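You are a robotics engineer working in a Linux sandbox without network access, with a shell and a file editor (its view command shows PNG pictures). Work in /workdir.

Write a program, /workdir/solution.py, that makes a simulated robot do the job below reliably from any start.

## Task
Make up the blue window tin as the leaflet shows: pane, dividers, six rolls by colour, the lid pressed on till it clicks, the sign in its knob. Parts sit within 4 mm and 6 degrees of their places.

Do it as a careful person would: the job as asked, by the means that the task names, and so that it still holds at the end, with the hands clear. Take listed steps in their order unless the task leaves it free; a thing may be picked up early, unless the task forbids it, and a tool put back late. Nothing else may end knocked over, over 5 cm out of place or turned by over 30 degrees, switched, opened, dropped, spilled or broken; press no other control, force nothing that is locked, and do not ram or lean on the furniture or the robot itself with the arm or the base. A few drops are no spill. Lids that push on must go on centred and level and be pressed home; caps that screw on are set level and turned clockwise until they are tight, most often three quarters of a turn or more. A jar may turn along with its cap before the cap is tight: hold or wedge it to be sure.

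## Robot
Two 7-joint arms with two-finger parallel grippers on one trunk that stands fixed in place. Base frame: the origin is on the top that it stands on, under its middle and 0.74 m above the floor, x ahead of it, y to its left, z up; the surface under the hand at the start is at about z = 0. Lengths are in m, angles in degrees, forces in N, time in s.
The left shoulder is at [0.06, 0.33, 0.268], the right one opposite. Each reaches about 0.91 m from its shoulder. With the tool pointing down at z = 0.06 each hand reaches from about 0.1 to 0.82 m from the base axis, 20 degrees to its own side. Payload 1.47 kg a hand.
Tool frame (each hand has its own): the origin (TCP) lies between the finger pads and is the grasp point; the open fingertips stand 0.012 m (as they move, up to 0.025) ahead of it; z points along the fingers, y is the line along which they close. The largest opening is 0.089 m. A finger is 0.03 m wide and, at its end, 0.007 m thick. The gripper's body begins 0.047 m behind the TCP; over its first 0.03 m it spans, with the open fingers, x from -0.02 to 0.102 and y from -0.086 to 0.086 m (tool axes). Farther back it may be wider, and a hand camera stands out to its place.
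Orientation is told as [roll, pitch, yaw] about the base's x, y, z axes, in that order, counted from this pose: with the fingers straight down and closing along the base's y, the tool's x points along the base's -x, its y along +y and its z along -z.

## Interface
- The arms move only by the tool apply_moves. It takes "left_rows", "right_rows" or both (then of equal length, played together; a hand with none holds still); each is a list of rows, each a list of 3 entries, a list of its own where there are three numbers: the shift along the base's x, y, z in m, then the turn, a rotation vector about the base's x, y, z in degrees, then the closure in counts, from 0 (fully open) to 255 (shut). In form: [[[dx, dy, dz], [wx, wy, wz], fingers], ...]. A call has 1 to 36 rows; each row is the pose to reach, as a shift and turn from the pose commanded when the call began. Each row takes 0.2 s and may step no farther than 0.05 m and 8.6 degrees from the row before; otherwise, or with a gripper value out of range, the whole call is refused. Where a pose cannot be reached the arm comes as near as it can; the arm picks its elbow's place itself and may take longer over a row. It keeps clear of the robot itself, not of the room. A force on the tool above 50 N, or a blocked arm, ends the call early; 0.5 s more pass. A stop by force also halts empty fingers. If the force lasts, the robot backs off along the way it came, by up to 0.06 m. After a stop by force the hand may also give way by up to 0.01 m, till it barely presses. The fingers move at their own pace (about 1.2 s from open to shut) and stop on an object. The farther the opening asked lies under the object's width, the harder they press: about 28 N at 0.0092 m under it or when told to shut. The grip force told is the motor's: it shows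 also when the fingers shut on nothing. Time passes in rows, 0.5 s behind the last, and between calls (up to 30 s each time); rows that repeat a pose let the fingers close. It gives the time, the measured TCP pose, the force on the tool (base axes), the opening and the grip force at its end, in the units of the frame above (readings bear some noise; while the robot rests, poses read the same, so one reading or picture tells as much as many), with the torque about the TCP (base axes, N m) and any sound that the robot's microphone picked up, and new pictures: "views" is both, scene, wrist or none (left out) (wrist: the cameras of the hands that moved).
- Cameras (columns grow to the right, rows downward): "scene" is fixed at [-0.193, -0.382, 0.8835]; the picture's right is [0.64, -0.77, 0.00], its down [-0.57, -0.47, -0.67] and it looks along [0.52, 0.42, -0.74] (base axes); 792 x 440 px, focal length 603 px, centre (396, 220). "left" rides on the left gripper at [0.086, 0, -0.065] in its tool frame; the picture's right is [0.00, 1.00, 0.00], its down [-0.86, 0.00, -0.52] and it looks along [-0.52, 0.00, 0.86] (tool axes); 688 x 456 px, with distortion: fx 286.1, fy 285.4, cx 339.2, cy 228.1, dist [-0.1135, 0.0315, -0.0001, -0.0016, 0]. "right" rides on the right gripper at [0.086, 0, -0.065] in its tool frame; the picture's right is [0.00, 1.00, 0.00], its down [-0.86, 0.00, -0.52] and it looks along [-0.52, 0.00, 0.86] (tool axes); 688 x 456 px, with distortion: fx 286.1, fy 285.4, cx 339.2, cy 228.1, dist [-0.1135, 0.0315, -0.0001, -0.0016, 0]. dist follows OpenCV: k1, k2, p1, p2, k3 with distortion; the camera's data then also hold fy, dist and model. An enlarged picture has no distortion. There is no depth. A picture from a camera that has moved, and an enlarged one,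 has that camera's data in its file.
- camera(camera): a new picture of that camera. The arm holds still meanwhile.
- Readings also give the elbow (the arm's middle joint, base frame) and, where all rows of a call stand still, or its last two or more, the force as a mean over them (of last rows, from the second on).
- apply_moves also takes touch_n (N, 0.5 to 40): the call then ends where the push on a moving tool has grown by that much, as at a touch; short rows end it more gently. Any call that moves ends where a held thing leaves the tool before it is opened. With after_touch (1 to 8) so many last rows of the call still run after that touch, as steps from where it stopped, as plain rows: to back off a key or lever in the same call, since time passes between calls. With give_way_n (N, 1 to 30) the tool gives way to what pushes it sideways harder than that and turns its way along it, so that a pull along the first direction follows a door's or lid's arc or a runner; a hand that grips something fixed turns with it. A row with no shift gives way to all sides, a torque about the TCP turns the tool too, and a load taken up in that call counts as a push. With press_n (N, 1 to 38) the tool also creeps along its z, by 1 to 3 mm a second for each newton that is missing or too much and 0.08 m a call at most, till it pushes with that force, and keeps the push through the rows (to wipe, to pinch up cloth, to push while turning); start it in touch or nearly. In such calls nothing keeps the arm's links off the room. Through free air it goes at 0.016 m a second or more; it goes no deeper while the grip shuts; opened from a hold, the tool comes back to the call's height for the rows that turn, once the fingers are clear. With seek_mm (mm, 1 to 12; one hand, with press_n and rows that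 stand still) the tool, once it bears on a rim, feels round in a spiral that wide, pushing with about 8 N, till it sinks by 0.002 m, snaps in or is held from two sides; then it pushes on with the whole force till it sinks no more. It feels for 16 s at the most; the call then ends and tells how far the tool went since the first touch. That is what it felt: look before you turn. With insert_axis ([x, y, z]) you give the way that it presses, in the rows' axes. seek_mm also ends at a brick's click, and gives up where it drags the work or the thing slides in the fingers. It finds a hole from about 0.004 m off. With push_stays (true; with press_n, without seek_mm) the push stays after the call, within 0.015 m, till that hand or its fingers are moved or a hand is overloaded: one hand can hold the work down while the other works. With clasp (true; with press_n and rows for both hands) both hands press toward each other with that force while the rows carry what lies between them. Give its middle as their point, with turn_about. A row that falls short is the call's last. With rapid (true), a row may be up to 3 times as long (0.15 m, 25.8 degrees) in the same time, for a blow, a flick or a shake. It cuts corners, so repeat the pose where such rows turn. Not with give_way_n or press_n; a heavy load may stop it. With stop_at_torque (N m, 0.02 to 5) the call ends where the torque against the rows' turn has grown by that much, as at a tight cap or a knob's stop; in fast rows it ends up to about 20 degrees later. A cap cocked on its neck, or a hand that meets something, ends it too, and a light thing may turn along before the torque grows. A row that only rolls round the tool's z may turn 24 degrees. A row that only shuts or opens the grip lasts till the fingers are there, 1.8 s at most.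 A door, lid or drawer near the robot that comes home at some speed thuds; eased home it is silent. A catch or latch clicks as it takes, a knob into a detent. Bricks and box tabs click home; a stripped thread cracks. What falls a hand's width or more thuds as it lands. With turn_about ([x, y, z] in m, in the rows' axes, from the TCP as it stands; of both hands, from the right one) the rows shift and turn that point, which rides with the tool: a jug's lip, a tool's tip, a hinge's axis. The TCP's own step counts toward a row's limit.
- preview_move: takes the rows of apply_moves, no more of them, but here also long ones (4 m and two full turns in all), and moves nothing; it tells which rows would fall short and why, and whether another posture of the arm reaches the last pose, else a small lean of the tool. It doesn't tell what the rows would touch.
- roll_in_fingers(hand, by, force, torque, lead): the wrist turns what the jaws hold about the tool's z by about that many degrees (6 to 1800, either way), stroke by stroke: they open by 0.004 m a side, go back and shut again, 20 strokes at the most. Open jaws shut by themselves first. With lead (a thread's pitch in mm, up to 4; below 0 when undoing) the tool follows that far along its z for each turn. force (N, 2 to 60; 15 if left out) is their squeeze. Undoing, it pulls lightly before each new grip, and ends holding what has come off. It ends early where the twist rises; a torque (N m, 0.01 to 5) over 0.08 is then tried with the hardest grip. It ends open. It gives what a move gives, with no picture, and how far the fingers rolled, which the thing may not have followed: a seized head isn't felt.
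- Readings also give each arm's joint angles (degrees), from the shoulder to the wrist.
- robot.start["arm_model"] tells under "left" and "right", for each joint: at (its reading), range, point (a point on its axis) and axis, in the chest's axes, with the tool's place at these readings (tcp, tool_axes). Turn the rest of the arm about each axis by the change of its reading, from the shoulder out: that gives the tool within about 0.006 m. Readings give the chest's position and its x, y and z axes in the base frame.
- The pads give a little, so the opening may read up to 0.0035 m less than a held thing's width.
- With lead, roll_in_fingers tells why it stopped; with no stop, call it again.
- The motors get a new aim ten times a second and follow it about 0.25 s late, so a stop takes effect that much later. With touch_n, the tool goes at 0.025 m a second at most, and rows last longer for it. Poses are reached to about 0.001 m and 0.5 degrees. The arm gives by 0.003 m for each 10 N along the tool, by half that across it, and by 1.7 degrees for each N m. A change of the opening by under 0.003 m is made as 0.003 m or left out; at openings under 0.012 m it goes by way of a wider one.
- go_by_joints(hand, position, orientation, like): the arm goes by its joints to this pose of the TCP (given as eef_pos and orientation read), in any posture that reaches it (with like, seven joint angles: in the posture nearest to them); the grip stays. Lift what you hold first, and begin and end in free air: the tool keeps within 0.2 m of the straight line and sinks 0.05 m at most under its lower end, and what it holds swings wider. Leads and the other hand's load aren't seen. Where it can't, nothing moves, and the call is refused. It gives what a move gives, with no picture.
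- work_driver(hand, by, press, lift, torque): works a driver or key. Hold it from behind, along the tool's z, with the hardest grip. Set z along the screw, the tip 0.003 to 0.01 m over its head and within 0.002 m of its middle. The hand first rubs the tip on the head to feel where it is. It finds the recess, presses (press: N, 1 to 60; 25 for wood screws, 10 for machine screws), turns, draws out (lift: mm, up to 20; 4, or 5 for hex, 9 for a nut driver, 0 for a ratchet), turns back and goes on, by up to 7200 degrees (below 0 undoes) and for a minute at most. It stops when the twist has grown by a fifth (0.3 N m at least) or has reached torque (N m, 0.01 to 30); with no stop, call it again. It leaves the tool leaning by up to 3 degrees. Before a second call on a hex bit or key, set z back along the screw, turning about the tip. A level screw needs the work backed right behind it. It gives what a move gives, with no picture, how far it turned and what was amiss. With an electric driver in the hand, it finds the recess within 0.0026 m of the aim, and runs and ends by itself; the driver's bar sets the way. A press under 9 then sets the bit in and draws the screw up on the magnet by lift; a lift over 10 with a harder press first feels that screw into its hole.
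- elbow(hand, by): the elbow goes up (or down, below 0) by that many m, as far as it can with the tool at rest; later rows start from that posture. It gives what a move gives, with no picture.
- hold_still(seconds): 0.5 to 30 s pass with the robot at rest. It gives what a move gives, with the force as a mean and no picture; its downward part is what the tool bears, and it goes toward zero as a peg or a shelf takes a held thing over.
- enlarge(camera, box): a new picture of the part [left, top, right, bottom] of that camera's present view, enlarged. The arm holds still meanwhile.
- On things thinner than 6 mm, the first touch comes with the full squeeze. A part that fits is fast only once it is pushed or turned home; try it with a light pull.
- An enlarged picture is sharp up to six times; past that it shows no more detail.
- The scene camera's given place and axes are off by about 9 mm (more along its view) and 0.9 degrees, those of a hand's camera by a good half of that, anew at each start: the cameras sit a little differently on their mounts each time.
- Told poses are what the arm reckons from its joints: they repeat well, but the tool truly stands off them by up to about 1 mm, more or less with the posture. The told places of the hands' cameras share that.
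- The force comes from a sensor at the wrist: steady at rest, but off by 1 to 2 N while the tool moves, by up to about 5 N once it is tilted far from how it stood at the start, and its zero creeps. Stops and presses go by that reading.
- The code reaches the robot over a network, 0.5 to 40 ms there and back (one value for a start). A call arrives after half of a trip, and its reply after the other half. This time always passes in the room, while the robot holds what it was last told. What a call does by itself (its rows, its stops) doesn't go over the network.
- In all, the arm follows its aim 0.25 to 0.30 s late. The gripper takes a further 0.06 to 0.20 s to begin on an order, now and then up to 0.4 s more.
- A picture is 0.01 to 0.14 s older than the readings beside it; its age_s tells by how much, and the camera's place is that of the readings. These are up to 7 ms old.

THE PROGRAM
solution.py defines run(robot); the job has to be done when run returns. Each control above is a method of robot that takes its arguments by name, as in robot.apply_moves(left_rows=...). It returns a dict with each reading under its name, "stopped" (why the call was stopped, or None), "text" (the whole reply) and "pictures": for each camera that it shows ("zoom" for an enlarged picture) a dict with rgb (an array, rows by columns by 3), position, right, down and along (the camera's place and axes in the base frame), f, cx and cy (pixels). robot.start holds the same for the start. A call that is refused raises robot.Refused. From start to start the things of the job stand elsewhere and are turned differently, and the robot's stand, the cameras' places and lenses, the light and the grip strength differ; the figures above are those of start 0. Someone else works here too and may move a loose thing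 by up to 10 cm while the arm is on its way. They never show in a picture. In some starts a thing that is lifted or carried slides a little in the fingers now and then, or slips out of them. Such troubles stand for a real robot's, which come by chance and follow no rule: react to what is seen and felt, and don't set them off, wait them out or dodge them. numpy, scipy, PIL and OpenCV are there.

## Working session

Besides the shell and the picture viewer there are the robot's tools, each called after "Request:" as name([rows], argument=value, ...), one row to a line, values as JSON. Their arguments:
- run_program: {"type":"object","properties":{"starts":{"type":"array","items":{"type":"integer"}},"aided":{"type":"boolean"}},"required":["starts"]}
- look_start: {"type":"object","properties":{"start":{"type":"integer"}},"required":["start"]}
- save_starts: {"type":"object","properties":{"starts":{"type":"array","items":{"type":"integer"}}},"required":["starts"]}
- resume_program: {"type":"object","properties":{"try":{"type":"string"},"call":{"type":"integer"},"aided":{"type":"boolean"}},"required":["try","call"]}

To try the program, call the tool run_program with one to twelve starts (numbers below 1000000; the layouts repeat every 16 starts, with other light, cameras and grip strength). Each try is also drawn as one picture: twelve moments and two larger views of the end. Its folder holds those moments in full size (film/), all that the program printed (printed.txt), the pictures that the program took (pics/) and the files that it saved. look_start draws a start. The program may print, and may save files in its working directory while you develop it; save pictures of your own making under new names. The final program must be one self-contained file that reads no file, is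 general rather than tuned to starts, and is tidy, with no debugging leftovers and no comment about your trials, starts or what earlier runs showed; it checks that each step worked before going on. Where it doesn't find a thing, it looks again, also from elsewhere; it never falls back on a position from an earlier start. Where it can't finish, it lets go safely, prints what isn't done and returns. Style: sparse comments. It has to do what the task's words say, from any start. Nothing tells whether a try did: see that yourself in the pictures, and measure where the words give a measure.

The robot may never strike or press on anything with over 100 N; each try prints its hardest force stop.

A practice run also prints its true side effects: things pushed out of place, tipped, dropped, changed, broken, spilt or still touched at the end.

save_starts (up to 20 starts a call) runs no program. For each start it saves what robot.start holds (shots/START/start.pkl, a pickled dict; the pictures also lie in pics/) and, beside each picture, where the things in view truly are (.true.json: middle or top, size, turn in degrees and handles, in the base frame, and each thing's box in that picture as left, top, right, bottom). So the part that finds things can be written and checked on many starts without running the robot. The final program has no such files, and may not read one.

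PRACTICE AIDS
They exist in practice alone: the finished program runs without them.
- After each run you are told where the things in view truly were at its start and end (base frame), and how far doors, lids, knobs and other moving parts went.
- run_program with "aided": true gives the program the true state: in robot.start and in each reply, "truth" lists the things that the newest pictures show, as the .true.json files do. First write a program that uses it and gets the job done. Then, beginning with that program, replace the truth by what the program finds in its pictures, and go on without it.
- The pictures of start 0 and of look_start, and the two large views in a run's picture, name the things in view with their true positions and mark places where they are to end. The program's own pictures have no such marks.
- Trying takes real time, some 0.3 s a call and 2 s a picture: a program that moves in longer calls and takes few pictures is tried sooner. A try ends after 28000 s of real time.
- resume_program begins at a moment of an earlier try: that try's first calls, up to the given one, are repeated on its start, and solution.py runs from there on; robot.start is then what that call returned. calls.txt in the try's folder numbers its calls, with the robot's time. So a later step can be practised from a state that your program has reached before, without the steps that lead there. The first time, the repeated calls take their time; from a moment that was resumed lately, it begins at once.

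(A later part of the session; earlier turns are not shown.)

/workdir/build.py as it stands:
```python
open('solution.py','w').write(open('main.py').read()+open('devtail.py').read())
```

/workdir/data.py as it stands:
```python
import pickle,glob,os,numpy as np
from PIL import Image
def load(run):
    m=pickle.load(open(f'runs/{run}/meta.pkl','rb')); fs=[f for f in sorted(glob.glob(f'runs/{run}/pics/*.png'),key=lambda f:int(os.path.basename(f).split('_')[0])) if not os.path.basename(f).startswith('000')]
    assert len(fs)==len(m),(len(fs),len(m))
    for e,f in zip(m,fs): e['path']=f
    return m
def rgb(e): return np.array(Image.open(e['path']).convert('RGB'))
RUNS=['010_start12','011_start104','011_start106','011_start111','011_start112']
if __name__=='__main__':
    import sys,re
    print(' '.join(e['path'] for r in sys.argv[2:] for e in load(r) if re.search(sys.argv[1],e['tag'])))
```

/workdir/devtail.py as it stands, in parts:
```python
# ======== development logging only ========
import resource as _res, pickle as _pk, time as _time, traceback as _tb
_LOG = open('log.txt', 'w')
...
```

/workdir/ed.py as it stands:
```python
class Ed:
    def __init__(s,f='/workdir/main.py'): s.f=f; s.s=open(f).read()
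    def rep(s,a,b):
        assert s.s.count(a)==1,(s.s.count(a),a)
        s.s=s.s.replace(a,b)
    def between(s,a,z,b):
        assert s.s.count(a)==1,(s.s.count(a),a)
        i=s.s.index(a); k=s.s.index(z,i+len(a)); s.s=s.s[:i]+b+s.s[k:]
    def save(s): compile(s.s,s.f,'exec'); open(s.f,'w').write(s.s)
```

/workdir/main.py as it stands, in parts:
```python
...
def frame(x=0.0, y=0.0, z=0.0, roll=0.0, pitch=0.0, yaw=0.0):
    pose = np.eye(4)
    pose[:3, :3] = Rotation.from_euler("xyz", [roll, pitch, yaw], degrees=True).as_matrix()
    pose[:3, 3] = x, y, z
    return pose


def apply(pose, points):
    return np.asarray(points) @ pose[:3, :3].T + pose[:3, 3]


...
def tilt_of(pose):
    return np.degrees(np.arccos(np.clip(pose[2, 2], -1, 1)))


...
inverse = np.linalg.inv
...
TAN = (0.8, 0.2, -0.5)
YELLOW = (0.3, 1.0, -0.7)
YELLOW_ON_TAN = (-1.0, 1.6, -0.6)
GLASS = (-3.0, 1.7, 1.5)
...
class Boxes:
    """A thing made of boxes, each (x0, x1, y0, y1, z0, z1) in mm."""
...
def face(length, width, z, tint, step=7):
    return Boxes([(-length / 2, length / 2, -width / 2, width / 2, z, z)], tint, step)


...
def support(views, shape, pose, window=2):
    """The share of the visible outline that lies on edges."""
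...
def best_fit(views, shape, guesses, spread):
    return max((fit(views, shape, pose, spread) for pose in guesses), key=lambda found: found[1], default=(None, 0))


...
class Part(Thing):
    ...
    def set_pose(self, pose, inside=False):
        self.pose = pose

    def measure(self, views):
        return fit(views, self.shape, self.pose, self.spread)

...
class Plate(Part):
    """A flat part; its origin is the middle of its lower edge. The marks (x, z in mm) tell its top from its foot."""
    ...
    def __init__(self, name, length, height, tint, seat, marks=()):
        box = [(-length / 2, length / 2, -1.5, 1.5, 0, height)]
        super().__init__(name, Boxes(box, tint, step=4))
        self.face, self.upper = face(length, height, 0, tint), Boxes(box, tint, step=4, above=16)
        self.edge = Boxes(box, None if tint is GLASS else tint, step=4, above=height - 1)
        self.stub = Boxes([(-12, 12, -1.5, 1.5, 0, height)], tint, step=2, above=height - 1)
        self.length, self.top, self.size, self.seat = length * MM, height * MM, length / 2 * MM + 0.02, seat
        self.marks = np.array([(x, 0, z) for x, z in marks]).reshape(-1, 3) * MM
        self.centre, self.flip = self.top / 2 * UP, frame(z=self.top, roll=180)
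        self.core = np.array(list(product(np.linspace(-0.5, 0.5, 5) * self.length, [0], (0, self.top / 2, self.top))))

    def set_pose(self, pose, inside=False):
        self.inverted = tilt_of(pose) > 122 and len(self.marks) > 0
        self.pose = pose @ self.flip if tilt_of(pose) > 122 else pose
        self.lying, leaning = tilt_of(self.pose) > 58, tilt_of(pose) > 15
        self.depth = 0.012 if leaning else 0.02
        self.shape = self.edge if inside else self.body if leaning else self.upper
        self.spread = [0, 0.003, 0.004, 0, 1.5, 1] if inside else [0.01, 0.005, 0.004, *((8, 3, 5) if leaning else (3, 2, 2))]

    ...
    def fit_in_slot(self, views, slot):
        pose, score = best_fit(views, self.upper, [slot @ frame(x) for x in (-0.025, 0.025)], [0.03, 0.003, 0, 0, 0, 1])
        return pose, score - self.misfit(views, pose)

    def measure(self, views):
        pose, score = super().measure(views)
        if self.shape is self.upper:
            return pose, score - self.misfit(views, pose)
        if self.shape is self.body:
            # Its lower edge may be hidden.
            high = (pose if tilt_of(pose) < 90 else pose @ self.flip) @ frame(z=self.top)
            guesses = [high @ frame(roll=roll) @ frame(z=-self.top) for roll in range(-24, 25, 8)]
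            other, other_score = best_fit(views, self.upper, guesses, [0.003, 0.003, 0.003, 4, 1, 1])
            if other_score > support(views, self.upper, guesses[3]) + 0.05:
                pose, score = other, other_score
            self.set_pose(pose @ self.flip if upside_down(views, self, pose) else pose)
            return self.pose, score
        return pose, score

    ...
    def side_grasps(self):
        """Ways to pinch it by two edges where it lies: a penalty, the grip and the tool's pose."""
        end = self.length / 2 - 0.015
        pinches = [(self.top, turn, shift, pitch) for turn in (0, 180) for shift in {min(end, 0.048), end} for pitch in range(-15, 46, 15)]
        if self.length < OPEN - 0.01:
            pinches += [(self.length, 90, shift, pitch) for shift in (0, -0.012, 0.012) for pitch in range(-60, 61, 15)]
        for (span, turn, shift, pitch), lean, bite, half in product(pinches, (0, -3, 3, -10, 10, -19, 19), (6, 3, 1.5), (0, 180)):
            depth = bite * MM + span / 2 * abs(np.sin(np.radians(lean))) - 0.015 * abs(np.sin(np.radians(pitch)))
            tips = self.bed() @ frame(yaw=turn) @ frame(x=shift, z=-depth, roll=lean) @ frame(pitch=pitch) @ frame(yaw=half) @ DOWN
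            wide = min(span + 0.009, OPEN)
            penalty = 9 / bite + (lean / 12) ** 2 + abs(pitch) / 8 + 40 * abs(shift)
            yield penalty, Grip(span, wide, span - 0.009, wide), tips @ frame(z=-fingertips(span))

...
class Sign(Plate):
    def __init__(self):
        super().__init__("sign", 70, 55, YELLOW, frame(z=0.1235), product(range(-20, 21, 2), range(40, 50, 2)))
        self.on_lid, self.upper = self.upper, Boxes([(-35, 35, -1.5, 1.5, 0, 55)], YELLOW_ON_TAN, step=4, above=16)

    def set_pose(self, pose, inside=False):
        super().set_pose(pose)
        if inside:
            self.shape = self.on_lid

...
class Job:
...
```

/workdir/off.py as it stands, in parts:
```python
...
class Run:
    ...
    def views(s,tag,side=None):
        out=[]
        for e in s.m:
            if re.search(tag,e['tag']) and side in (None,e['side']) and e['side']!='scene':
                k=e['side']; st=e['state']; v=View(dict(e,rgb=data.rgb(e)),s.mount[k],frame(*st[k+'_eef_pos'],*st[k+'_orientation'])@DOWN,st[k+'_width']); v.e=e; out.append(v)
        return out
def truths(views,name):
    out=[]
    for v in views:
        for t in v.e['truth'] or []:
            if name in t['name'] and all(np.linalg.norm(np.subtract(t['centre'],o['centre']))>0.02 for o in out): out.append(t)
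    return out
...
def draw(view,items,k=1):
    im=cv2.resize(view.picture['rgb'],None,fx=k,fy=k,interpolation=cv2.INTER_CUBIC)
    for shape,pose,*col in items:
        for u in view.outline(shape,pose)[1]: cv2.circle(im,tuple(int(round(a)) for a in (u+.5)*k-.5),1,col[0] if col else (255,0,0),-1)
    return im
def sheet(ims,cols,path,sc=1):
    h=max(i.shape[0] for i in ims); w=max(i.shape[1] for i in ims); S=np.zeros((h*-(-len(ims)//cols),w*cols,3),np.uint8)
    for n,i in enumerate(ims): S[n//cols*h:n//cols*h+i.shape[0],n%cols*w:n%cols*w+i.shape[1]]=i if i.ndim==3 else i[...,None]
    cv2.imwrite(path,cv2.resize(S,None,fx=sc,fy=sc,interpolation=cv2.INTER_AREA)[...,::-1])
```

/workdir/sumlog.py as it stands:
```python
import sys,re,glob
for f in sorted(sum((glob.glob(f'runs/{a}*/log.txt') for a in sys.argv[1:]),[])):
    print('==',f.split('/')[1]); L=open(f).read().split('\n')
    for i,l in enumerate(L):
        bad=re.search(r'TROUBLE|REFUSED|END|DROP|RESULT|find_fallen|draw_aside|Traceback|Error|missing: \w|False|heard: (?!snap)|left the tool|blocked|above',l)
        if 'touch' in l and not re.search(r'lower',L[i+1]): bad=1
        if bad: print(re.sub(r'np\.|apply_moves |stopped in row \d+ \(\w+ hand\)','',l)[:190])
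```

View /workdir/v/a.png

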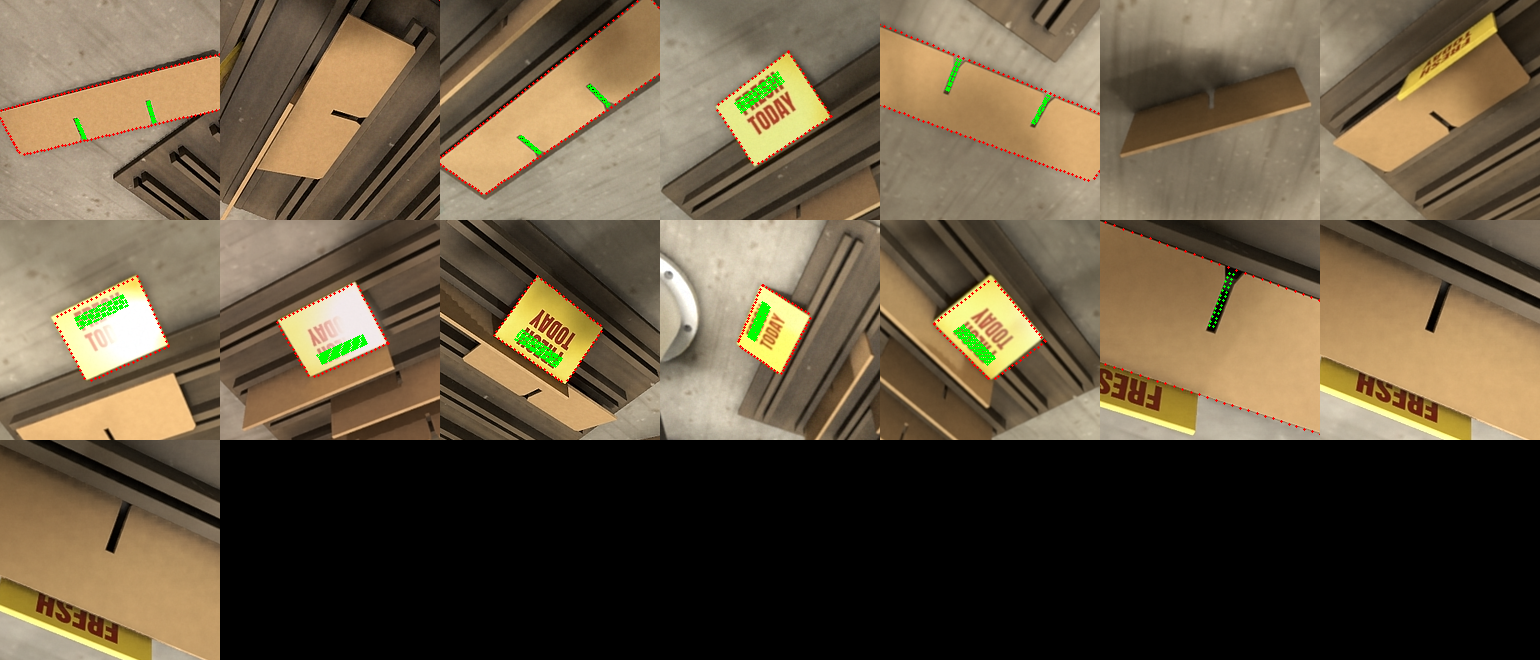

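```bash
cd /workdir && python3 - <<'E'
from ed import Ed
e=Ed()
e.rep('''        self.face, self.upper = face(length, height, 0, tint), Boxes(box, tint, step=4, above=16)
''','''        self.face = face(length, height, 0, tint)
        self.upper = self.in_slot = Boxes(box, tint, step=4, above=16)
''')
e.rep("self.body if leaning else self.upper\n","self.body if leaning else self.in_slot\n")
e.rep("best_fit(views, self.upper, [slot @","best_fit(views, self.in_slot, [slot @")
e.rep("        if self.shape is self.upper:","        if self.shape is self.in_slot:")
e.rep("        self.on_lid, self.upper = self.upper, Boxes(","        self.in_slot = Boxes(")
e.rep("self.shape = self.on_lid","self.shape = self.upper")
e.rep("(6, 3, 1.5), (0, 180)):","(12, 6, 3, 1.5), (0, 180)):")
e.rep("penalty = 9 / bite +","penalty = 12 / bite +")
e.save()
E
cat > t31.py <<'E'
from off import *
import itertools
class Rob: start=pickle.load(open('shots/0/start.pkl','rb'))
R=Run('021_start320'); G=[list(g) for t,g in itertools.groupby(R.m,key=lambda e:e['tag']) if 'inspect:short' in t]
for g,p0 in zip(G[-3:],(frame(.288,.4188,.0404,108.3,-.2,86.6),frame(.2875,.4457,.0432,114,0,86.8),frame(.2831,.4455,.0536,131.2,0,86.7))):
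    R.m=g; V=R.views(''); j=Job(Rob); p=j.shorts[0]; T=max(truths(V,'short'),key=lambda t:t['centre'][1]); p.set_pose(p0)
    pose,s=p.measure(V); print(s,1000*(apply(pose,p.centre)-T['centre']),tilt_of(pose),T['tilt'],p.inverted,p.lying)
E
python3 t31.py; python3 t30.py | tr '|' '\n' | grep sign | tr '\n' '|'; python3 build.py; cp main.py main_v4.py
```

```text
0.69748735 [-0.12  0.45 -0.49] 70.79859418143916 71 False True
0.50541157 [-2.53  1.06 -3.  ] 65.91700668702973 46 False True
0.53873414 [-8.11  1.78  8.53] 38.618532059905384 46 False False
 301 sign 0.99 0 114 115 | 302 sign 1.00 0 99 99 | 304 sign 0.91 0 71 72 | 305 sign 0.89 0 58 57 | 306 sign 1.00 1 119 116 | 307 sign 0.82 1 71 72 |
```

```bash
cd /workdir && cat >> t31.py <<'E'
    tp=frame(*T['centre'],roll=46,yaw=-93)@frame(*-p.centre)
    print('true',support(V,p.upper,tp),support(V,p.body,tp))
sheet([draw(v,[(p.upper,pose),(p.upper,tp,(0,255,0))]) for v in V],3,'v/a.png',0.8)
E
python3 t31.py
```

```text
0.69748735 [-0.12  0.45 -0.49] 70.79859418143916 71 False True
true 0.08962146 0.07642511
0.50541157 [-2.53  1.06 -3.  ] 65.91700668702973 46 False True
true 0.45452264 0.33848503
0.53873414 [-8.11  1.78  8.53] 38.618532059905384 46 False False
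true 0.45502204 0.39863226
```

View /workdir/v/a.png

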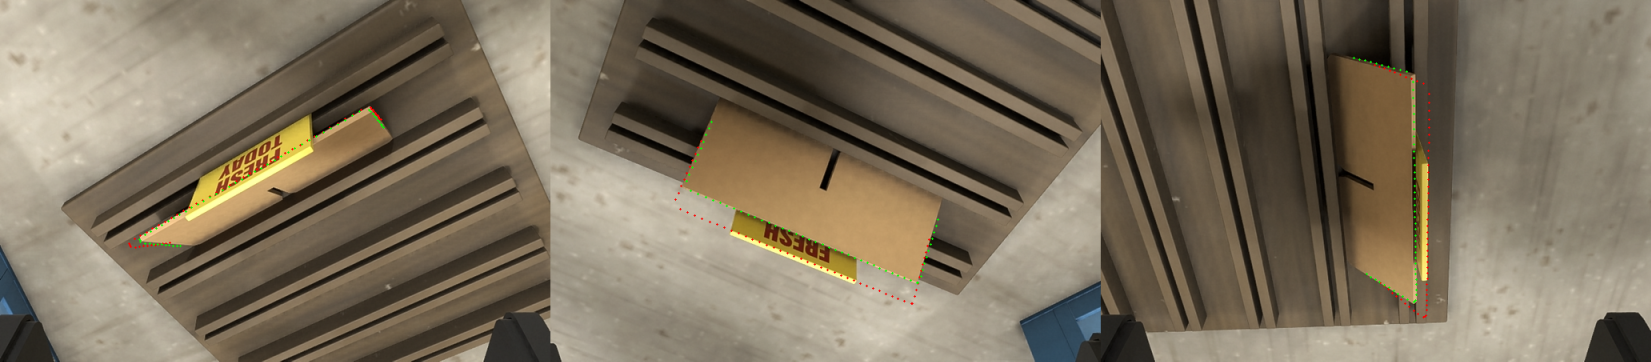

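```bash
cd /workdir && python3 - <<'E'
from ed import Ed
e=Ed()
e.between("    def __init__(self, name, length, height, tint, seat, marks=()):","        self.length, self.top",'''    def __init__(self, name, length, height, tints, seat, marks=()):
        box, (fallen, slotted, seated) = [(-length / 2, length / 2, -1.5, 1.5, 0, height)], tints
        super().__init__(name, Boxes(box, fallen, step=4))
        self.face, self.upper = face(length, height, 0, fallen), Boxes(box, fallen, step=4, above=16)
        self.in_slot = Boxes(box, slotted, step=4, above=16)
        self.stub = Boxes([(-12, 12, -1.5, 1.5, 0, height)], slotted, step=2, above=height - 1)
        self.edge = Boxes(box, seated, step=4, above=height - 1)
''')
e.rep('70, 55, YELLOW, frame','70, 55, (YELLOW, YELLOW_ON_TAN, YELLOW), frame')
e.between("        self.in_slot = Boxes([(-35, 35","\n    def set_pose","")
e.rep("170, 84, GLASS,","170, 84, (GLASS, GLASS, None),")
e.rep("214, 56, TAN,","214, 56, card,"); e.rep("136, 56, TAN,","136, 56, card,")
e.rep("        self.pane = Plate(","        card = TAN_ON_YELLOW, TAN, TAN\n        self.pane = Plate(")
e.rep("YELLOW = (0.3,","TAN_ON_YELLOW = (3.0, -2.7, 0.0)\nYELLOW = (0.3,")
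e.save()
E
python3 t31.py; (python3 t25.py 0 > o0.txt &  python3 t25.py 1 > o1.txt; wait); cat o0.txt o1.txt | grep -o "\(long\|short\)([^)]*)=[^ ]*" | tr '\n' ' '; python3 build.py
```

```text
0.60231197 [-0.17  0.85  0.28] 74.7541947885214 71 False True
true 0.1363492 0.11928208
0.5762573 [-0.25  1.6  -0.22] 47.574243745670614 46 False False
true 0.3790085 0.3716364
0.51502204 [-10.34   1.93   6.27] 33.0540222632716 46 False False
true 0.41327733 0.37927815
long(t87 d3)=1/0.95 short(t70 d3)=1/0.72 long(t90 d3)=1/0.97 short(t1 d0)=0/0.99 short(t69 d3)=1/0.72 long(t90 d3)=0/0.92 long(t70 d3)=1/0.68 long(t0 d0)=0/0.98 short(t70 d3)=1/0.69 
```

```bash
cd /workdir && sed -i 's/^TAN_ON_YELLOW = .*/TAN_ON_YELLOW = (2.5, -2.0, -0.3)/' main.py; python3 t31.py | grep -v true; (python3 t25.py 0 > o0.txt &  python3 t25.py 1 > o1.txt; wait); cat o0.txt o1.txt | grep -o "\(long\|short\)([^)]*)=[^ ]*" | tr '\n' ' '; python3 build.py; cp main.py main_v4.py
```

```text
0.61755353 [-0.27  0.83 -1.14] 73.90693148729855 71 False True
0.5065681 [-0.08  1.74 -0.16] 48.46649021338098 46 False False
0.52079856 [-10.46   2.     6.05] 32.98642442857053 46 False False
long(t87 d3)=1/0.92 short(t70 d3)=1/0.80 long(t90 d3)=1/0.97 short(t1 d0)=0/0.99 short(t69 d3)=1/0.68 long(t90 d3)=2/0.75 long(t70 d3)=1/0.65 long(t0 d0)=0/0.98 short(t70 d3)=1/0.73 
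```

Request:
run_program(starts=[326,327,328,329,330,331,332,333], aided=true)

```text
start 326: the program ran to its end; ended at 1313 s after 756 calls; force stops 0; side effects: none; picture: runs/022_start326/film.png
truly, at the start (base frame, m): blue window tin middle [0.221, 0.012, 0.045], turned -73.0 degrees; window pane middle [0.402, 0.314, 0.05], turned -81.0 degrees; long divider middle [0.353, 0.306, 0.036], turned -81.0 degrees; short divider middle [0.259, 0.26, 0.036], turned -81.0 degrees; short divider middle [0.299, 0.327, 0.036], turned -81.0 degrees; yellow sign middle [0.205, 0.282, 0.036], turned -81.0 degrees; white cracker roll middle [0.384, -0.284, 0.057], turned -73.0 degrees; white cracker roll middle [0.475, -0.358, 0.057], turned -33.0 degrees; pink cracker roll middle [0.394, -0.368, 0.057], turned -33.0 degrees; pink cracker roll middle [0.455, -0.19, 0.057], turned -113.0 degrees; green cracker roll middle [0.374, -0.199, 0.057], turned -113.0 degrees; green cracker roll middle [0.465, -0.274, 0.057], turned -73.0 degrees; blue tin lid middle [0.248, -0.308, 0.038], turned 94.0 degrees; cracker tin leaflet middle [0.579, 0.051, 0.133], turned -85.0 degrees; roll board middle [0.332, -0.29, 0.004], turned -83.0 degrees; slotted board middle [0.304, 0.298, 0.011], turned -81.0 degrees
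truly, at the end (base frame, m): blue window tin middle [0.224, 0.011, 0.045], turned -72.0 degrees; window pane middle [0.155, -0.011, 0.046], turned -72.0 degrees; yellow sign middle [0.222, 0.01, 0.151], turned -72.0 degrees; blue tin lid middle [0.222, 0.011, 0.108], turned 108.0 degrees; slotted board middle [0.309, 0.299, 0.011], turned -80.0 degrees; roll board middle [0.332, -0.29, 0.004], turned -83.0 degrees
Trying again: the white roll seems to have been moved.
Trying again: the white roll is not where it was.
The tin is made up.

start 327: the program ran to its end; ended at 1334 s after 691 calls; force stops 0; side effects: none; picture: runs/022_start327/film.png
truly, at the start (base frame, m): blue window tin middle [0.28, 0.164, 0.045], turned 166.0 degrees; window pane middle [0.462, 0.511, 0.05], turned -79.0 degrees; long divider middle [0.413, 0.502, 0.036], turned -79.0 degrees; short divider middle [0.321, 0.453, 0.036], turned -79.0 degrees; short divider middle [0.358, 0.522, 0.036], turned -79.0 degrees; yellow sign middle [0.266, 0.474, 0.036], turned -79.0 degrees; white cracker roll middle [0.386, -0.108, 0.057], turned -82.0 degrees; white cracker roll middle [0.464, -0.196, 0.057], turned -42.0 degrees; pink cracker roll middle [0.39, -0.315, 0.025], turned -174.0 degrees; pink cracker roll middle [0.471, -0.027, 0.057], turned -122.0 degrees; green cracker roll middle [0.39, -0.023, 0.057], turned -122.0 degrees; green cracker roll middle [0.468, -0.111, 0.057], turned -82.0 degrees; blue tin lid middle [0.213, -0.113, 0.038], turned -113.0 degrees; roll board middle [0.334, -0.106, 0.004], turned -92.0 degrees; cracker tin leaflet middle [0.617, 0.192, 0.133], turned -92.0 degrees; slotted board middle [0.364, 0.492, 0.011], turned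 -79.0 degrees
truly, at the end (base frame, m): blue window tin middle [0.282, 0.164, 0.045], turned 166.0 degrees; window pane middle [0.3, 0.235, 0.046], turned 166.0 degrees; short divider middle [0.316, 0.154, 0.032], turned 76.0 degrees; short divider middle [0.246, 0.17, 0.032], turned 76.0 degrees; yellow sign middle [0.283, 0.168, 0.151], turned 166.0 degrees; white cracker roll middle [0.359, 0.18, 0.053], turned 34.0 degrees; pink cracker roll middle [0.289, 0.197, 0.053], turned -115.0 degrees; blue tin lid middle [0.282, 0.166, 0.108], turned 166.0 degrees; slotted board middle [0.364, 0.492, 0.011], turned -79.0 degrees; roll board middle [0.334, -0.106, 0.004], turned -92.0 degrees
solution.py:1410: UserWarning: Gimbal lock detected. Setting third angle to zero since it is not possible to uniquely determine all angles.
  if after: _log(label, '#%d' % spy.n, after(self, r, *a))
Trying again: there is no way to the green roll's seat.
The tin is made up.

start 328: the program ran to its end; ended at 1303 s after 705 calls; force stops 0; side effects: none; picture: runs/022_start328/film.png
truly, at the start (base frame, m): blue window tin middle [0.24, -0.13, 0.045], turned 12.0 degrees; window pane middle [0.485, 0.169, 0.05], turned -89.0 degrees; long divider middle [0.435, 0.168, 0.036], turned -89.0 degrees; short divider middle [0.336, 0.137, 0.036], turned -89.0 degrees; short divider middle [0.385, 0.198, 0.036], turned -89.0 degrees; yellow sign middle [0.285, 0.167, 0.036], turned -89.0 degrees; white cracker roll middle [0.432, -0.372, 0.057], turned -79.0 degrees; white cracker roll middle [0.607, -0.449, 0.025], turned -91.0 degrees; pink cracker roll middle [0.433, -0.457, 0.057], turned -39.0 degrees; pink cracker roll middle [0.512,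 -0.285, 0.057], turned -119.0 degrees; green cracker roll middle [0.43, -0.287, 0.057], turned -119.0 degrees; green cracker roll middle [0.514, -0.37, 0.057], turned -79.0 degrees; blue tin lid middle [0.3, -0.374, 0.038], turned -89.0 degrees; roll board middle [0.38, -0.373, 0.004], turned -89.0 degrees; cracker tin leaflet middle [0.648, -0.041, 0.133], turned -88.0 degrees; slotted board middle [0.385, 0.168, 0.011], turned -89.0 degrees
truly, at the end (base frame, m): blue window tin middle [0.241, -0.131, 0.045], turned 11.0 degrees; window pane middle [0.255, -0.202, 0.046], turned 11.0 degrees; short divider middle [0.205, -0.136, 0.032], turned -79.0 degrees; short divider middle [0.276, -0.122, 0.032], turned -79.0 degrees; yellow sign middle [0.242, -0.133, 0.151], turned 11.0 degrees; white cracker roll middle [0.177, -0.177, 0.053], turned 125.0 degrees; pink cracker roll middle [0.247, -0.163, 0.053], turned -19.0 degrees; green cracker roll middle [0.318, -0.149, 0.053], turned -19.0 degrees; blue tin lid middle [0.241, -0.132, 0.108], turned 11.0 degrees; slotted board middle [0.385, 0.168, 0.011], turned -89.0 degrees; roll board middle [0.38, -0.373, 0.004], turned -89.0 degrees
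solution.py:1410: UserWarning: Gimbal lock detected. Setting third angle to zero since it is not possible to uniquely determine all angles.
  if after: _log(label, '#%d' % spy.n, after(self, r, *a))
Trying again: there is no way to the white roll's seat.
The tin is made up.

start 329: the program ran to its end; ended at 1263 s after 679 calls; force stops 0; side effects: none; picture: runs/022_start329/film.png
truly, at the start (base frame, m): blue window tin middle [0.217, -0.15, 0.045], turned 115.0 degrees; window pane middle [0.45, 0.173, 0.05], turned -88.0 degrees; long divider middle [0.4, 0.171, 0.036], turned -88.0 degrees; short divider middle [0.301, 0.138, 0.036], turned -88.0 degrees; short divider middle [0.349, 0.2, 0.036], turned -88.0 degrees; yellow sign middle [0.25, 0.166, 0.036], turned -88.0 degrees; white cracker roll middle [0.405, -0.44, 0.057], turned -76.0 degrees; white cracker roll middle [0.492, -0.52, 0.057], turned -36.0 degrees; pink cracker roll middle [0.41, -0.525, 0.057], turned -36.0 degrees; pink cracker roll middle [0.484, -0.249, 0.049], turned -30.0 degrees; green cracker roll middle [0.399, -0.356, 0.057], turned -116.0 degrees; green cracker roll middle [0.486, -0.435, 0.057], turned -76.0 degrees; blue tin lid middle [0.238, -0.485, 0.037], turned -90.0 degrees; cracker tin leaflet middle [0.624, -0.091, 0.133], turned -88.0 degrees; roll board middle [0.353, -0.444, 0.004], turned -86.0 degrees; slotted board middle [0.35, 0.17, 0.011], turned -88.0 degrees
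truly, at the end (base frame, m): blue window tin middle [0.219, -0.15, 0.045], turned 115.0 degrees; yellow sign middle [0.22, -0.149, 0.151], turned -65.0 degrees; blue tin lid middle [0.22, -0.149, 0.108], turned 115.0 degrees; slotted board middle [0.349, 0.17, 0.011], turned -88.0 degrees; roll board middle [0.353, -0.444, 0.004], turned -86.0 degrees
Trying again: the sign seems to have been moved.
The tin is made up.

start 330: the program ran to its end; ended at 1594 s after 848 calls; force stops 0; side effects: none; picture: runs/022_start330/film.png
truly, at the start (base frame, m): blue window tin middle [0.264, 0.186, 0.045], turned 109.0 degrees; window pane middle [0.486, 0.448, 0.05], turned -98.0 degrees; long divider middle [0.437, 0.455, 0.036], turned -98.0 degrees; short divider middle [0.333, 0.438, 0.036], turned -98.0 degrees; short divider middle [0.391, 0.491, 0.036], turned -98.0 degrees; yellow sign middle [0.288, 0.475, 0.036], turned -98.0 degrees; white cracker roll middle [0.388, -0.157, 0.057], turned -84.0 degrees; white cracker roll middle [0.57, -0.303, 0.025], turned -98.0 degrees; pink cracker roll middle [0.379, -0.281, 0.057], turned 9.0 degrees; pink cracker roll middle [0.476, -0.078, 0.057], turned -124.0 degrees; green cracker roll middle [0.382, -0.056, 0.057], turned -134.0 degrees; green cracker roll middle [0.561, -0.251, 0.025], turned -98.0 degrees; blue tin lid middle [0.21, -0.143, 0.038], turned 71.0 degrees; cracker tin leaflet middle [0.627, 0.192, 0.133], turned -94.0 degrees; slotted board middle [0.387, 0.462, 0.011], turned -98.0 degrees; roll board middle [0.337, -0.153, 0.004], turned -94.0 degrees
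truly, at the end (base frame, m): blue window tin middle [0.264, 0.186, 0.045], turned 108.0 degrees; yellow sign middle [0.266, 0.186, 0.151], turned 108.0 degrees; blue tin lid middle [0.266, 0.187, 0.108], turned 108.0 degrees; roll board middle [0.337, -0.153, 0.004], turned -94.0 degrees; slotted board middle [0.384, 0.462, 0.011], turned -98.0 degrees
Trying again: the short divider is not in the fingers.
Trying again: the white roll seems to have been moved.
solution.py:1410: UserWarning: Gimbal lock detected. Setting third angle to zero since it is not possible to uniquely determine all angles.
  if after: _log(label, '#%d' % spy.n, after(self, r, *a))
The tin is made up.

start 331: the program ran to its end; ended at 1514 s after 854 calls; force stops 0; side effects: none; picture: runs/022_start331/film.png
truly, at the start (base frame, m): blue window tin middle [0.225, 0.076, 0.045], turned 165.0 degrees; window pane middle [0.387, 0.421, 0.05], turned -79.0 degrees; long divider middle [0.338, 0.411, 0.036], turned -79.0 degrees; short divider middle [0.245, 0.362, 0.036], turned -79.0 degrees; short divider middle [0.283, 0.431, 0.036], turned -79.0 degrees; yellow sign middle [0.191, 0.382, 0.036], turned -79.0 degrees; white cracker roll middle [0.394, -0.194, 0.057], turned -75.0 degrees; white cracker roll middle [0.513, -0.371, 0.025], turned 8.0 degrees; pink cracker roll middle [0.402, -0.279, 0.057], turned -35.0 degrees; pink cracker roll middle [0.468, -0.102, 0.057], turned -115.0 degrees; green cracker roll middle [0.386, -0.11, 0.057], turned -115.0 degrees; green cracker roll middle [0.476, -0.187, 0.057], turned -75.0 degrees; blue tin lid middle [0.263, -0.206, 0.038], turned -85.0 degrees; roll board middle [0.342, -0.199, 0.004], turned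 -85.0 degrees; cracker tin leaflet middle [0.583, 0.134, 0.133], turned -85.0 degrees; slotted board middle [0.289, 0.401, 0.011], turned -79.0 degrees
truly, at the end (base frame, m): blue window tin middle [0.226, 0.079, 0.045], turned 165.0 degrees; window pane middle [0.244, 0.15, 0.046], turned 165.0 degrees; long divider middle [0.225, 0.077, 0.032], turned 165.0 degrees; short divider middle [0.19, 0.086, 0.032], turned -105.0 degrees; short divider middle [0.26, 0.068, 0.032], turned 75.0 degrees; yellow sign middle [0.225, 0.081, 0.151], turned 165.0 degrees; white cracker roll middle [0.285, 0.024, 0.053], turned -20.0 degrees; white cracker roll middle [0.305, 0.091, 0.053], turned 23.0 degrees; pink cracker roll middle [0.234, 0.111, 0.053], turned -79.0 degrees; green cracker roll middle [0.164, 0.128, 0.053], turned -80.0 degrees; blue tin lid middle [0.226, 0.081, 0.108], turned 165.0 degrees; slotted board middle [0.288, 0.401, 0.011], turned -79.0 degrees; roll board middle [0.342, -0.199, 0.004], turned -85.0 degrees
solution.py:1410: UserWarning: Gimbal lock detected. Setting third angle to zero since it is not possible to uniquely determine all angles.
  if after: _log(label, '#%d' % spy.n, after(self, r, *a))
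Trying again: the lid is not in the fingers.
The tin is made up.

start 332: the program ran to its end; ended at 1420 s after 750 calls; force stops 0; side effects: none; picture: runs/022_start332/film.png
truly, at the start (base frame, m): blue window tin middle [0.273, 0.016, 0.045], turned 166.0 degrees; window pane middle [0.413, 0.335, 0.05], turned -86.0 degrees; long divider middle [0.363, 0.332, 0.036], turned -86.0 degrees; short divider middle [0.265, 0.296, 0.036], turned -86.0 degrees; short divider middle [0.311, 0.359, 0.036], turned -86.0 degrees; yellow sign middle [0.213, 0.322, 0.036], turned -86.0 degrees; white cracker roll middle [0.403, -0.309, 0.057], turned -168.0 degrees; white cracker roll middle [0.524, -0.447, 0.025], turned 2.0 degrees; pink cracker roll middle [0.431, -0.476, 0.025], turned -2.0 degrees; pink cracker roll middle [0.491, -0.141, 0.057], turned 100.0 degrees; green cracker roll middle [0.413, -0.198, 0.057], turned -137.0 degrees; green cracker roll middle [0.522, -0.221, 0.057], turned 59.0 degrees; blue tin lid middle [0.239, -0.245, 0.036], turned 104.0 degrees; cracker tin leaflet middle [0.605, 0.071, 0.133], turned -84.0 degrees; roll board middle [0.37, -0.266, 0.004], turned -84.0 degrees; slotted board middle [0.313, 0.329, 0.011], turned -86.0 degrees
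truly, at the end (base frame, m): blue window tin middle [0.272, 0.015, 0.045], turned 166.0 degrees; window pane middle [0.291, 0.086, 0.046], turned -14.0 degrees; long divider middle [0.272, 0.013, 0.032], turned -14.0 degrees; short divider middle [0.307, 0.004, 0.032], turned -104.0 degrees; short divider middle [0.237, 0.021, 0.032], turned 76.0 degrees; yellow sign middle [0.273, 0.017, 0.151], turned 165.0 degrees; white cracker roll middle [0.351, 0.029, 0.053], turned -89.0 degrees; pink cracker roll middle [0.28, 0.047, 0.053], turned -71.0 degrees; pink cracker roll middle [0.263, -0.02, 0.053], turned 154.0 degrees; green cracker roll middle [0.21, 0.065, 0.053], turned -82.0 degrees; blue tin lid middle [0.273, 0.017, 0.108], turned -14.0 degrees; slotted board middle [0.312, 0.329, 0.011], turned -86.0 degrees; roll board middle [0.37, -0.266, 0.004], turned -84.0 degrees
solution.py:1410: UserWarning: Gimbal lock detected. Setting third angle to zero since it is not possible to uniquely determine all angles.
  if after: _log(label, '#%d' % spy.n, after(self, r, *a))
The tin is made up.

start 333: the program ran to its end; ended at 1269 s after 642 calls; force stops 0; side effects: none; picture: runs/022_start333/film.png
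truly, at the start (base frame, m): blue window tin middle [0.336, 0.185, 0.045], turned 28.0 degrees; window pane middle [0.518, 0.472, 0.05], turned -87.0 degrees; long divider middle [0.468, 0.469, 0.036], turned -87.0 degrees; short divider middle [0.37, 0.434, 0.036], turned -87.0 degrees; short divider middle [0.417, 0.497, 0.036], turned -87.0 degrees; yellow sign middle [0.318, 0.462, 0.036], turned -87.0 degrees; white cracker roll middle [0.394, -0.13, 0.057], turned -88.0 degrees; white cracker roll middle [0.46, -0.339, 0.025], turned -12.0 degrees; pink cracker roll middle [0.383, -0.214, 0.057], turned -48.0 degrees; pink cracker roll middle [0.487, -0.056, 0.057], turned -128.0 degrees; green cracker roll middle [0.406, -0.046, 0.057], turned -128.0 degrees; green cracker roll middle [0.491, -0.148, 0.057], turned -72.0 degrees; blue tin lid middle [0.244, -0.149, 0.037], turned -95.0 degrees; roll board middle [0.343, -0.123, 0.004], turned -98.0 degrees; slotted board middle [0.418, 0.467, 0.011], turned -87.0 degrees; cracker tin leaflet middle [0.65, 0.145, 0.133], turned -96.0 degrees
truly, at the end (base frame, m): blue window tin middle [0.334, 0.188, 0.045], turned 29.0 degrees; window pane middle [0.368, 0.124, 0.046], turned -151.0 degrees; short divider middle [0.302, 0.173, 0.032], turned 119.0 degrees; short divider middle [0.365, 0.207, 0.032], turned 119.0 degrees; yellow sign middle [0.334, 0.187, 0.151], turned -151.0 degrees; white cracker roll middle [0.286, 0.125, 0.053], turned -1.0 degrees; pink cracker roll middle [0.35, 0.16, 0.053], turned -50.0 degrees; green cracker roll middle [0.414, 0.196, 0.053], turned -50.0 degrees; blue tin lid middle [0.335, 0.187, 0.108], turned -151.0 degrees; roll board middle [0.343, -0.123, 0.004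], turned -98.0 degrees; slotted board middle [0.415, 0.467, 0.011], turned -87.0 degrees
solution.py:1410: UserWarning: Gimbal lock detected. Setting third angle to zero since it is not possible to uniquely determine all angles.
  if after: _log(label, '#%d' % spy.n, after(self, r, *a))
The tin is made up.
```

```bash
cd /workdir; python3 sumlog.py 022 | grep -v "find_parts\|END" | cut -c1-160; cat > verify.py <<'E'
import sys,glob,pickle,numpy as np
from main import frame,inverse,apply
for r in sorted(sum((glob.glob(f'runs/{a}*') for a in sys.argv[1:]),[])):
    m=pickle.load(open(r+'/meta.pkl','rb')); W={}
    for e in m:
        T=e['truth'] or []; tin=[t for t in T if 'window tin' in t['name']]
        if not tin: continue
        F=inverse(frame(*tin[0]['centre'][:2],0,yaw=tin[0]['yaw'])@frame(y=-.0015))
        S=[('pane',(0,-70.9,46)),('long',(0,4.1,32)),('short',(-36.1,4.1,32)),('short',(36.1,4.1,32))]+[(c,(x,y,53)) for c,x in (('white',-72.3),('pink',0),('green',72.3)) for y in (39.1,-31)]+[('lid',(0,0,108)),('sign',(0,0,151))]
        for k,(n,s) in enumerate(S):
            for t in T:
                d=apply(F,t['centre'])*1000-s
                if n in t['name'] and np.linalg.norm(d)<15: W[k]='%s%.1f%s'%(n[:2],np.linalg.norm(d),'t%d'%t['tilt'] if t['tilt']>1 else '')
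    print(r[-3:],*[W.get(k,'MISSING') for k in range(12)])
E
python3 verify.py 020 022; sed -i 's/^import resource as _res,/import warnings as _w; _w.simplefilter("ignore", UserWarning)\nimport resource as _res,/' devtail.py
```

```text
== 022_start326
   513 TROUBLE #302 pick:white_roll the white roll seems to have been moved [0.33]
   550 TROUBLE #329 inspect:white_roll the white roll is not where it was [0.35]
== 022_start327
  1022   REFUSED #520 go_by_joints right [0.217 0.208 0.24 ] [  -0.   15. -104.] it found no way there; nothing moved
  1022   REFUSED #521 go_by_joints right [0.217 0.208 0.24 ] [  -0.   15. -104.] it found no way there; nothing moved
  1022   REFUSED #522 go_by_joints right [0.217 0.208 0.24 ] [  -0.   15. -104.] it found no way there; nothing moved
  1022 TROUBLE #522 set_in:green_roll there is no way to the green roll's seat []
== 022_start328
   656   REFUSED #353 go_by_joints left [ 0.176 -0.178  0.24 ] [  0.  -0. 101.] it found no way there; nothing moved
   656   REFUSED #354 go_by_joints left [ 0.176 -0.178  0.24 ] [  0.  -0. 101.] it found no way there; nothing moved
   656   REFUSED #355 go_by_joints left [ 0.176 -0.178  0.24 ] [  0.  -0. 101.] it found no way there; nothing moved
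   656 TROUBLE #355 set_in:white_roll there is no way to the white roll's seat []
== 022_start329
    48   REFUSED #35 go_by_joints left [ 0.293 -0.242  0.337] [  0.   0. 128.] it found no way there; nothing moved
  1146 TROUBLE #612 pick:sign the sign seems to have been moved [0.4]
== 022_start330
   319   #167 left [332.0 438.2 175.2] F [-0.2, 0.1, 0.3] w 0.0 head pan, tilt: [11.9, 63.2] | : the held thing left the tool
   319 TROUBLE #167 pick:short_divider the short divider is not in the fingers [0.95]
   706   #373 right [570.3 -304.3 74.4] F [0.3, -1.1, 0.3] w 0.03 head pan, tilt: [11.9, 63.2] | : touch
   714 draw_aside:white_roll #377 
   737 TROUBLE #389 pick:white_roll the white roll seems to have been moved [0.5]
   796   #418 right [566.3 -324.2 34.0] F [0.1, -0.7, 0.3] w 0.06 head pan, tilt: [11.9, 63.2] | : touch
  1304 check:green_roll #683 False [0.82, 0.83] [-4.0 0.1 -0.6][0.0 0.0 -0.0] vs truth [-0.6 0.6 -0.6] tilt 0
== 022_start331
   743 check:white_roll #417 False [0.87, 0.87] [4.3 0.8 -0.6][0.0 0.0 0.0] vs truth [-0.4 0.6 -0.6] tilt 0
  1250   #688 right [262.6 -206.1 210.7] F [0.3, 1.3, 0.1] w 0.0 : the held thing left the tool
  1250 TROUBLE #688 pick:lid the lid is not in the fingers [1.0]
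== 022_start332
   707 check:white_roll #371 False [0.88, 0.88] [2.8 -0.7 0.0][0.0 0.0 -0.0] vs truth [-0.1 0.0 0.0] tilt 0
== 022_start333
   682 check:white_roll #345 False [0.79, 0.78] [3.3 0.5 -0.1][0.0 0.0 0.0] vs truth [0.5 0.4 -0.1] tilt 0
214 pa0.8 lo0.9 sh1.0 sh0.2 wh1.1 wh1.0 pi1.0 pi1.0 gr1.4 gr2.1 li0.8 si0.8
215 pa0.6 lo0.6 sh0.7 sh1.3 wh0.1 wh1.0 pi1.2 pi1.0 gr2.0 gr2.0 li0.6 si0.7
217 pa1.7 lo1.7 sh0.7 sh1.1 wh1.3 wh0.2 pi2.7 pi2.4 gr2.2 gr1.9 li0.7 si0.7
218 pa0.8 lo0.5 sh1.2 sh0.4 wh2.0 wh2.6 pi0.5 pi1.6 gr1.4 gr1.2 li0.6 MISSING
326 pa0.4 lo0.5 sh1.7 sh0.8 wh1.7 wh1.5 pi0.5 pi1.1 gr0.2 gr0.9 li0.7 si0.8
327 pa0.9 lo0.6 sh1.3 sh0.4 wh1.0 wh2.2 pi0.5 pi1.7 gr0.8 gr1.3 li0.7 si2.6t4
328 pa0.2 lo0.7 sh0.7 sh0.4 wh1.1 wh0.8 pi1.2 pi0.2 gr0.4 gr0.2 li0.6 si0.9
329 pa1.5 lo0.7 sh0.8 sh0.5 wh0.7 wh0.8 pi0.9 pi1.3 gr0.5 gr1.2 li0.5 si0.5
330 pa1.2 lo0.5 sh0.3 sh0.8 wh1.5 wh1.9 pi1.0 pi0.1 gr1.1 gr1.0 li0.8 si0.7
331 pa1.3 lo0.6 sh0.9 sh0.5 wh1.1 wh1.0 pi0.8 pi0.7 gr0.6 gr1.2 li0.7 si1.5
332 pa1.7 lo0.8 sh0.7 sh0.7 wh1.1 wh1.0 pi1.5 pi0.5 gr2.1 gr1.0 li0.8 si0.8
333 pa1.3 lo0.4 sh0.9 sh1.0 wh0.6 wh0.7 pi0.3 pi0.5 gr1.1 gr1.7 li0.4 si0.8
```

```bash
cd /workdir && cat > moved.py <<'E'
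import sys,glob,pickle,numpy as np
for r in sorted(sum((glob.glob(f'runs/{a}*') for a in sys.argv[1:]),[])):
    m=pickle.load(open(r+'/meta.pkl','rb')); last={}; o=[]
    for e in m:
        for t in e['truth'] or []:
            n=t['name']
            if n in ('slotted board','blue window tin','roll board','cracker tin leaflet'):
                if n in last and np.linalg.norm(np.subtract(t['centre'],last[n][0]))>.0025: o.append('%s %.0fmm #%d-%d %s;'%(n.split()[-2],1000*np.linalg.norm(np.subtract(t['centre'],last[n][0])),last[n][1],e['n'],last[n][2].split()[0] if last[n][2] else ''))
                last[n]=t['centre'],e['n'],e['tag']
    print(r[-3:],*o)
E
python3 moved.py 020 022; grep "inspect:\(pane\|long\|short\|sign\)\|pick:\(pane\|long\|short\|sign\)" runs/022_start326/log.txt | cut -c1-150
```

```text
214
215 window 3mm #670-684 set_in:lid;
217
218 window 3mm #782-796 set_in:lid;
326
327
328
329
330
331
332
333
   133 inspect:pane #88 left [0.94, 0.82, 0.82, 0.18, 0.1] [404.7 313.9 7.6][0.0 0.0 99.9] vs truth [-0.6 -2.6 -0.4] tilt 0
   152 pick:pane #97 left [1.0] cost 1 tilt 0 0.0026 
   219 inspect:long_divider #133 left [0.87, 0.81, 0.82, 0.06, 0.06] [356.9 306.2 8.2][-2.0 0.1 100.0] vs truth [-0.4 -2.9 0.1] tilt 0
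   239 pick:long_divider #142 left [0.96] cost 1 tilt 2 0.0026 
   306 inspect:short_divider #179 left [0.9, 0.8, 0.82, 0.07, 0.02] [303.7 327.7 7.6][-1.6 0.1 100.5] vs truth [-0.7 -1.8 -0.5] tilt 0
   326 pick:short_divider #189 left [0.9] cost 10 tilt 2 0.0026 
   394 inspect:short_divider #230 left [0.93, 0.8, 0.81, 0.05, 0.09] [265.3 260.2 7.9][0.0 0.0 100.6] vs truth [-0.2 -2.3 -0.1] tilt 0
   416 pick:short_divider #241 left [0.91] cost 10 tilt 0 0.0026 
  1248 inspect:sign #719 left [0.76, 0.54, 0.56, 0.09, 0.04] [210.8 280.9 7.2][0.0 0.0 101.1] vs truth [-0.4 -1.8 -1.3] tilt 0
  1270 pick:sign #730 left [0.77] cost 6 tilt 25 0.0026 
```

```bash
cd /workdir && for f in runs/02[012]*/log.txt; do echo -n "${f:14:3} "; grep "calibrate #" $f | sed -E "s/.*\('(l|r)[a-z]*', (\[[^]]*\]), '([^']*)', '([^']*)'.*vs truth (\[[^]]*\]).*/\1 \2 \3\4 \5/" | tr '\n' ' '; echo; done; grep " review #" runs/022_start326/log.txt | awk '{print $4,$5,$(NF-4),$(NF-3)}' | tr '\n' ' '
```

```text
214 l [0.74, 0.91] [-0.3 4.8 -7.7][-0.5 -0.2 0.1] [0.5 -0.3 -0.0] r [0.89, 0.7] [-0.9 0.8 -6.4][-0.2 -0.3 -0.0] [0.7 -0.2 -0.0] 
215 l [0.88, 0.71] [-1.7 6.0 -2.6][0.2 0.3 -0.1] [-0.5 -0.6 -0.0] r [0.87, 0.73] [2.0 -1.3 -1.2][-0.2 -0.0 -0.1] [-1.0 -0.1 -0.0] 
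217 l [0.93, 0.72] [7.8 0.8 -8.9][0.6 -0.6 -0.2] [0.5 0.1 -0.0] r [0.94, 0.71] [-0.6 1.0 3.4][-0.1 0.1 -0.3] [-0.1 -0.5 -0.0] 
218 l [0.9, 0.71] [4.3 4.6 -3.2][-0.1 0.5 -0.1] [0.5 -1.1 -0.0] r [0.88, 0.69] [-3.4 -0.9 20.1][0.2 0.1 -0.0] [0.2 -0.9 -0.0] 
320 l [0.91, 0.74] [3.6 -2.6 1.7][-0.1 -0.0 0.4] [1.1 -0.4 -0.0] r [0.9, 0.57] [3.6 -3.5 -0.1][0.1 0.7 0.1] [1.3 -0.1 -0.0] 
321 l [0.96, 0.72] [1.4 -6.3 -8.2][0.2 0.4 -0.1] [-0.1 -0.9 -0.0] r [0.93, 0.74] [1.4 1.7 1.2][-0.0 -0.4 -0.3] [0.3 -1.2 -0.0] 
322 l [0.95, 0.71] [-0.2 5.4 1.6][-0.6 0.3 0.4] [0.7 0.8 0.0] r [0.92, 0.72] [-4.5 1.0 -2.8][0.1 -0.5 0.0] [0.2 -0.7 -0.0] 
323 l [0.71, 0.9] [4.3 4.3 -4.7][-0.4 -0.4 -0.2] [0.6 0.7 -0.0] r [0.9, 0.73] [4.4 1.0 5.2][-0.1 0.0 0.1] [0.8 0.6 -0.0] 
324 l [0.7, 0.85] [1.9 8.1 -1.8][-0.0 0.2 0.1] [0.0 -0.5 -0.0] r [0.84, 0.55] [1.0 -1.0 2.4][-0.0 -0.2 -0.2] [0.3 -0.4 -0.0] 
325 l [0.9, 0.75] [-1.0 -0.1 -4.9][-0.2 0.2 0.2] [-0.5 -0.6 -0.0] r [0.93, 0.69] [-3.8 -5.3 11.1][-0.3 0.1 0.1] [0.1 -0.4 -0.0] 
326 
326 l [0.95, 0.75] [-0.4 2.7 8.1][0.2 -0.0 -0.5] [1.8 1.0 -0.0] r [0.9, 0.68] [-1.2 -2.2 11.1][-0.2 0.4 0.0] [1.3 0.3 -0.0] 
327 l [0.88, 0.65] [4.4 1.8 -6.0][-0.0 -0.2 -0.4] [-0.9 0.9 -0.0] r [0.88, 0.76] [5.4 3.1 -3.4][0.4 0.0 -0.2] [-0.6 0.2 -0.0] 
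328 l [0.89, 0.75] [1.2 -0.7 -3.2][0.1 0.3 -0.1] [0.4 -0.9 -0.0] r [0.93, 0.74] [4.4 0.2 6.7][0.4 -0.3 0.1] [0.4 -0.5 -0.0] 
329 l [0.92, 0.7] [1.8 -3.7 -1.8][-0.3 0.2 0.0] [0.5 -0.7 -0.0] r [0.94, 0.71] [-0.5 -3.7 8.6][0.5 0.1 -0.1] [0.4 -0.5 -0.0] 
330 l [0.92, 0.73] [8.5 -0.4 -2.0][0.0 -0.6 -0.2] [-0.5 0.2 -0.0] r [0.93, 0.72] [4.7 -1.5 5.5][-0.3 -0.1 -0.1] [-0.8 0.1 -0.0] 
331 l [0.92, 0.73] [2.7 -5.3 2.3][0.1 0.2 -0.0] [0.6 -0.9 -0.0] r [0.86, 0.68] [1.2 -0.3 -1.0][0.1 0.5 0.1] [0.2 -0.8 -0.0] 
332 l [0.92, 0.7] [-2.0 4.5 -2.9][-0.6 -0.2 0.1] [0.5 0.0 -0.0] r [0.92, 0.69] [1.9 3.0 -2.7][0.2 0.0 -0.4] [1.0 0.7 -0.0] 
333 l [0.93, 0.73] [2.6 0.8 3.2][0.4 0.3 -0.2] [-0.4 0.6 -0.0] r [0.93, 0.74] [-1.6 -1.4 3.5][-0.0 0.2 -0.1] [-1.3 0.9 -0.0] 
left 0.94 [1.9 0.8 right 0.89 [0.1 0.5 right 0.89 [0.1 0.6 right 0.91 [0.2 0.4 left 0.96 [0.6 0.4 
```

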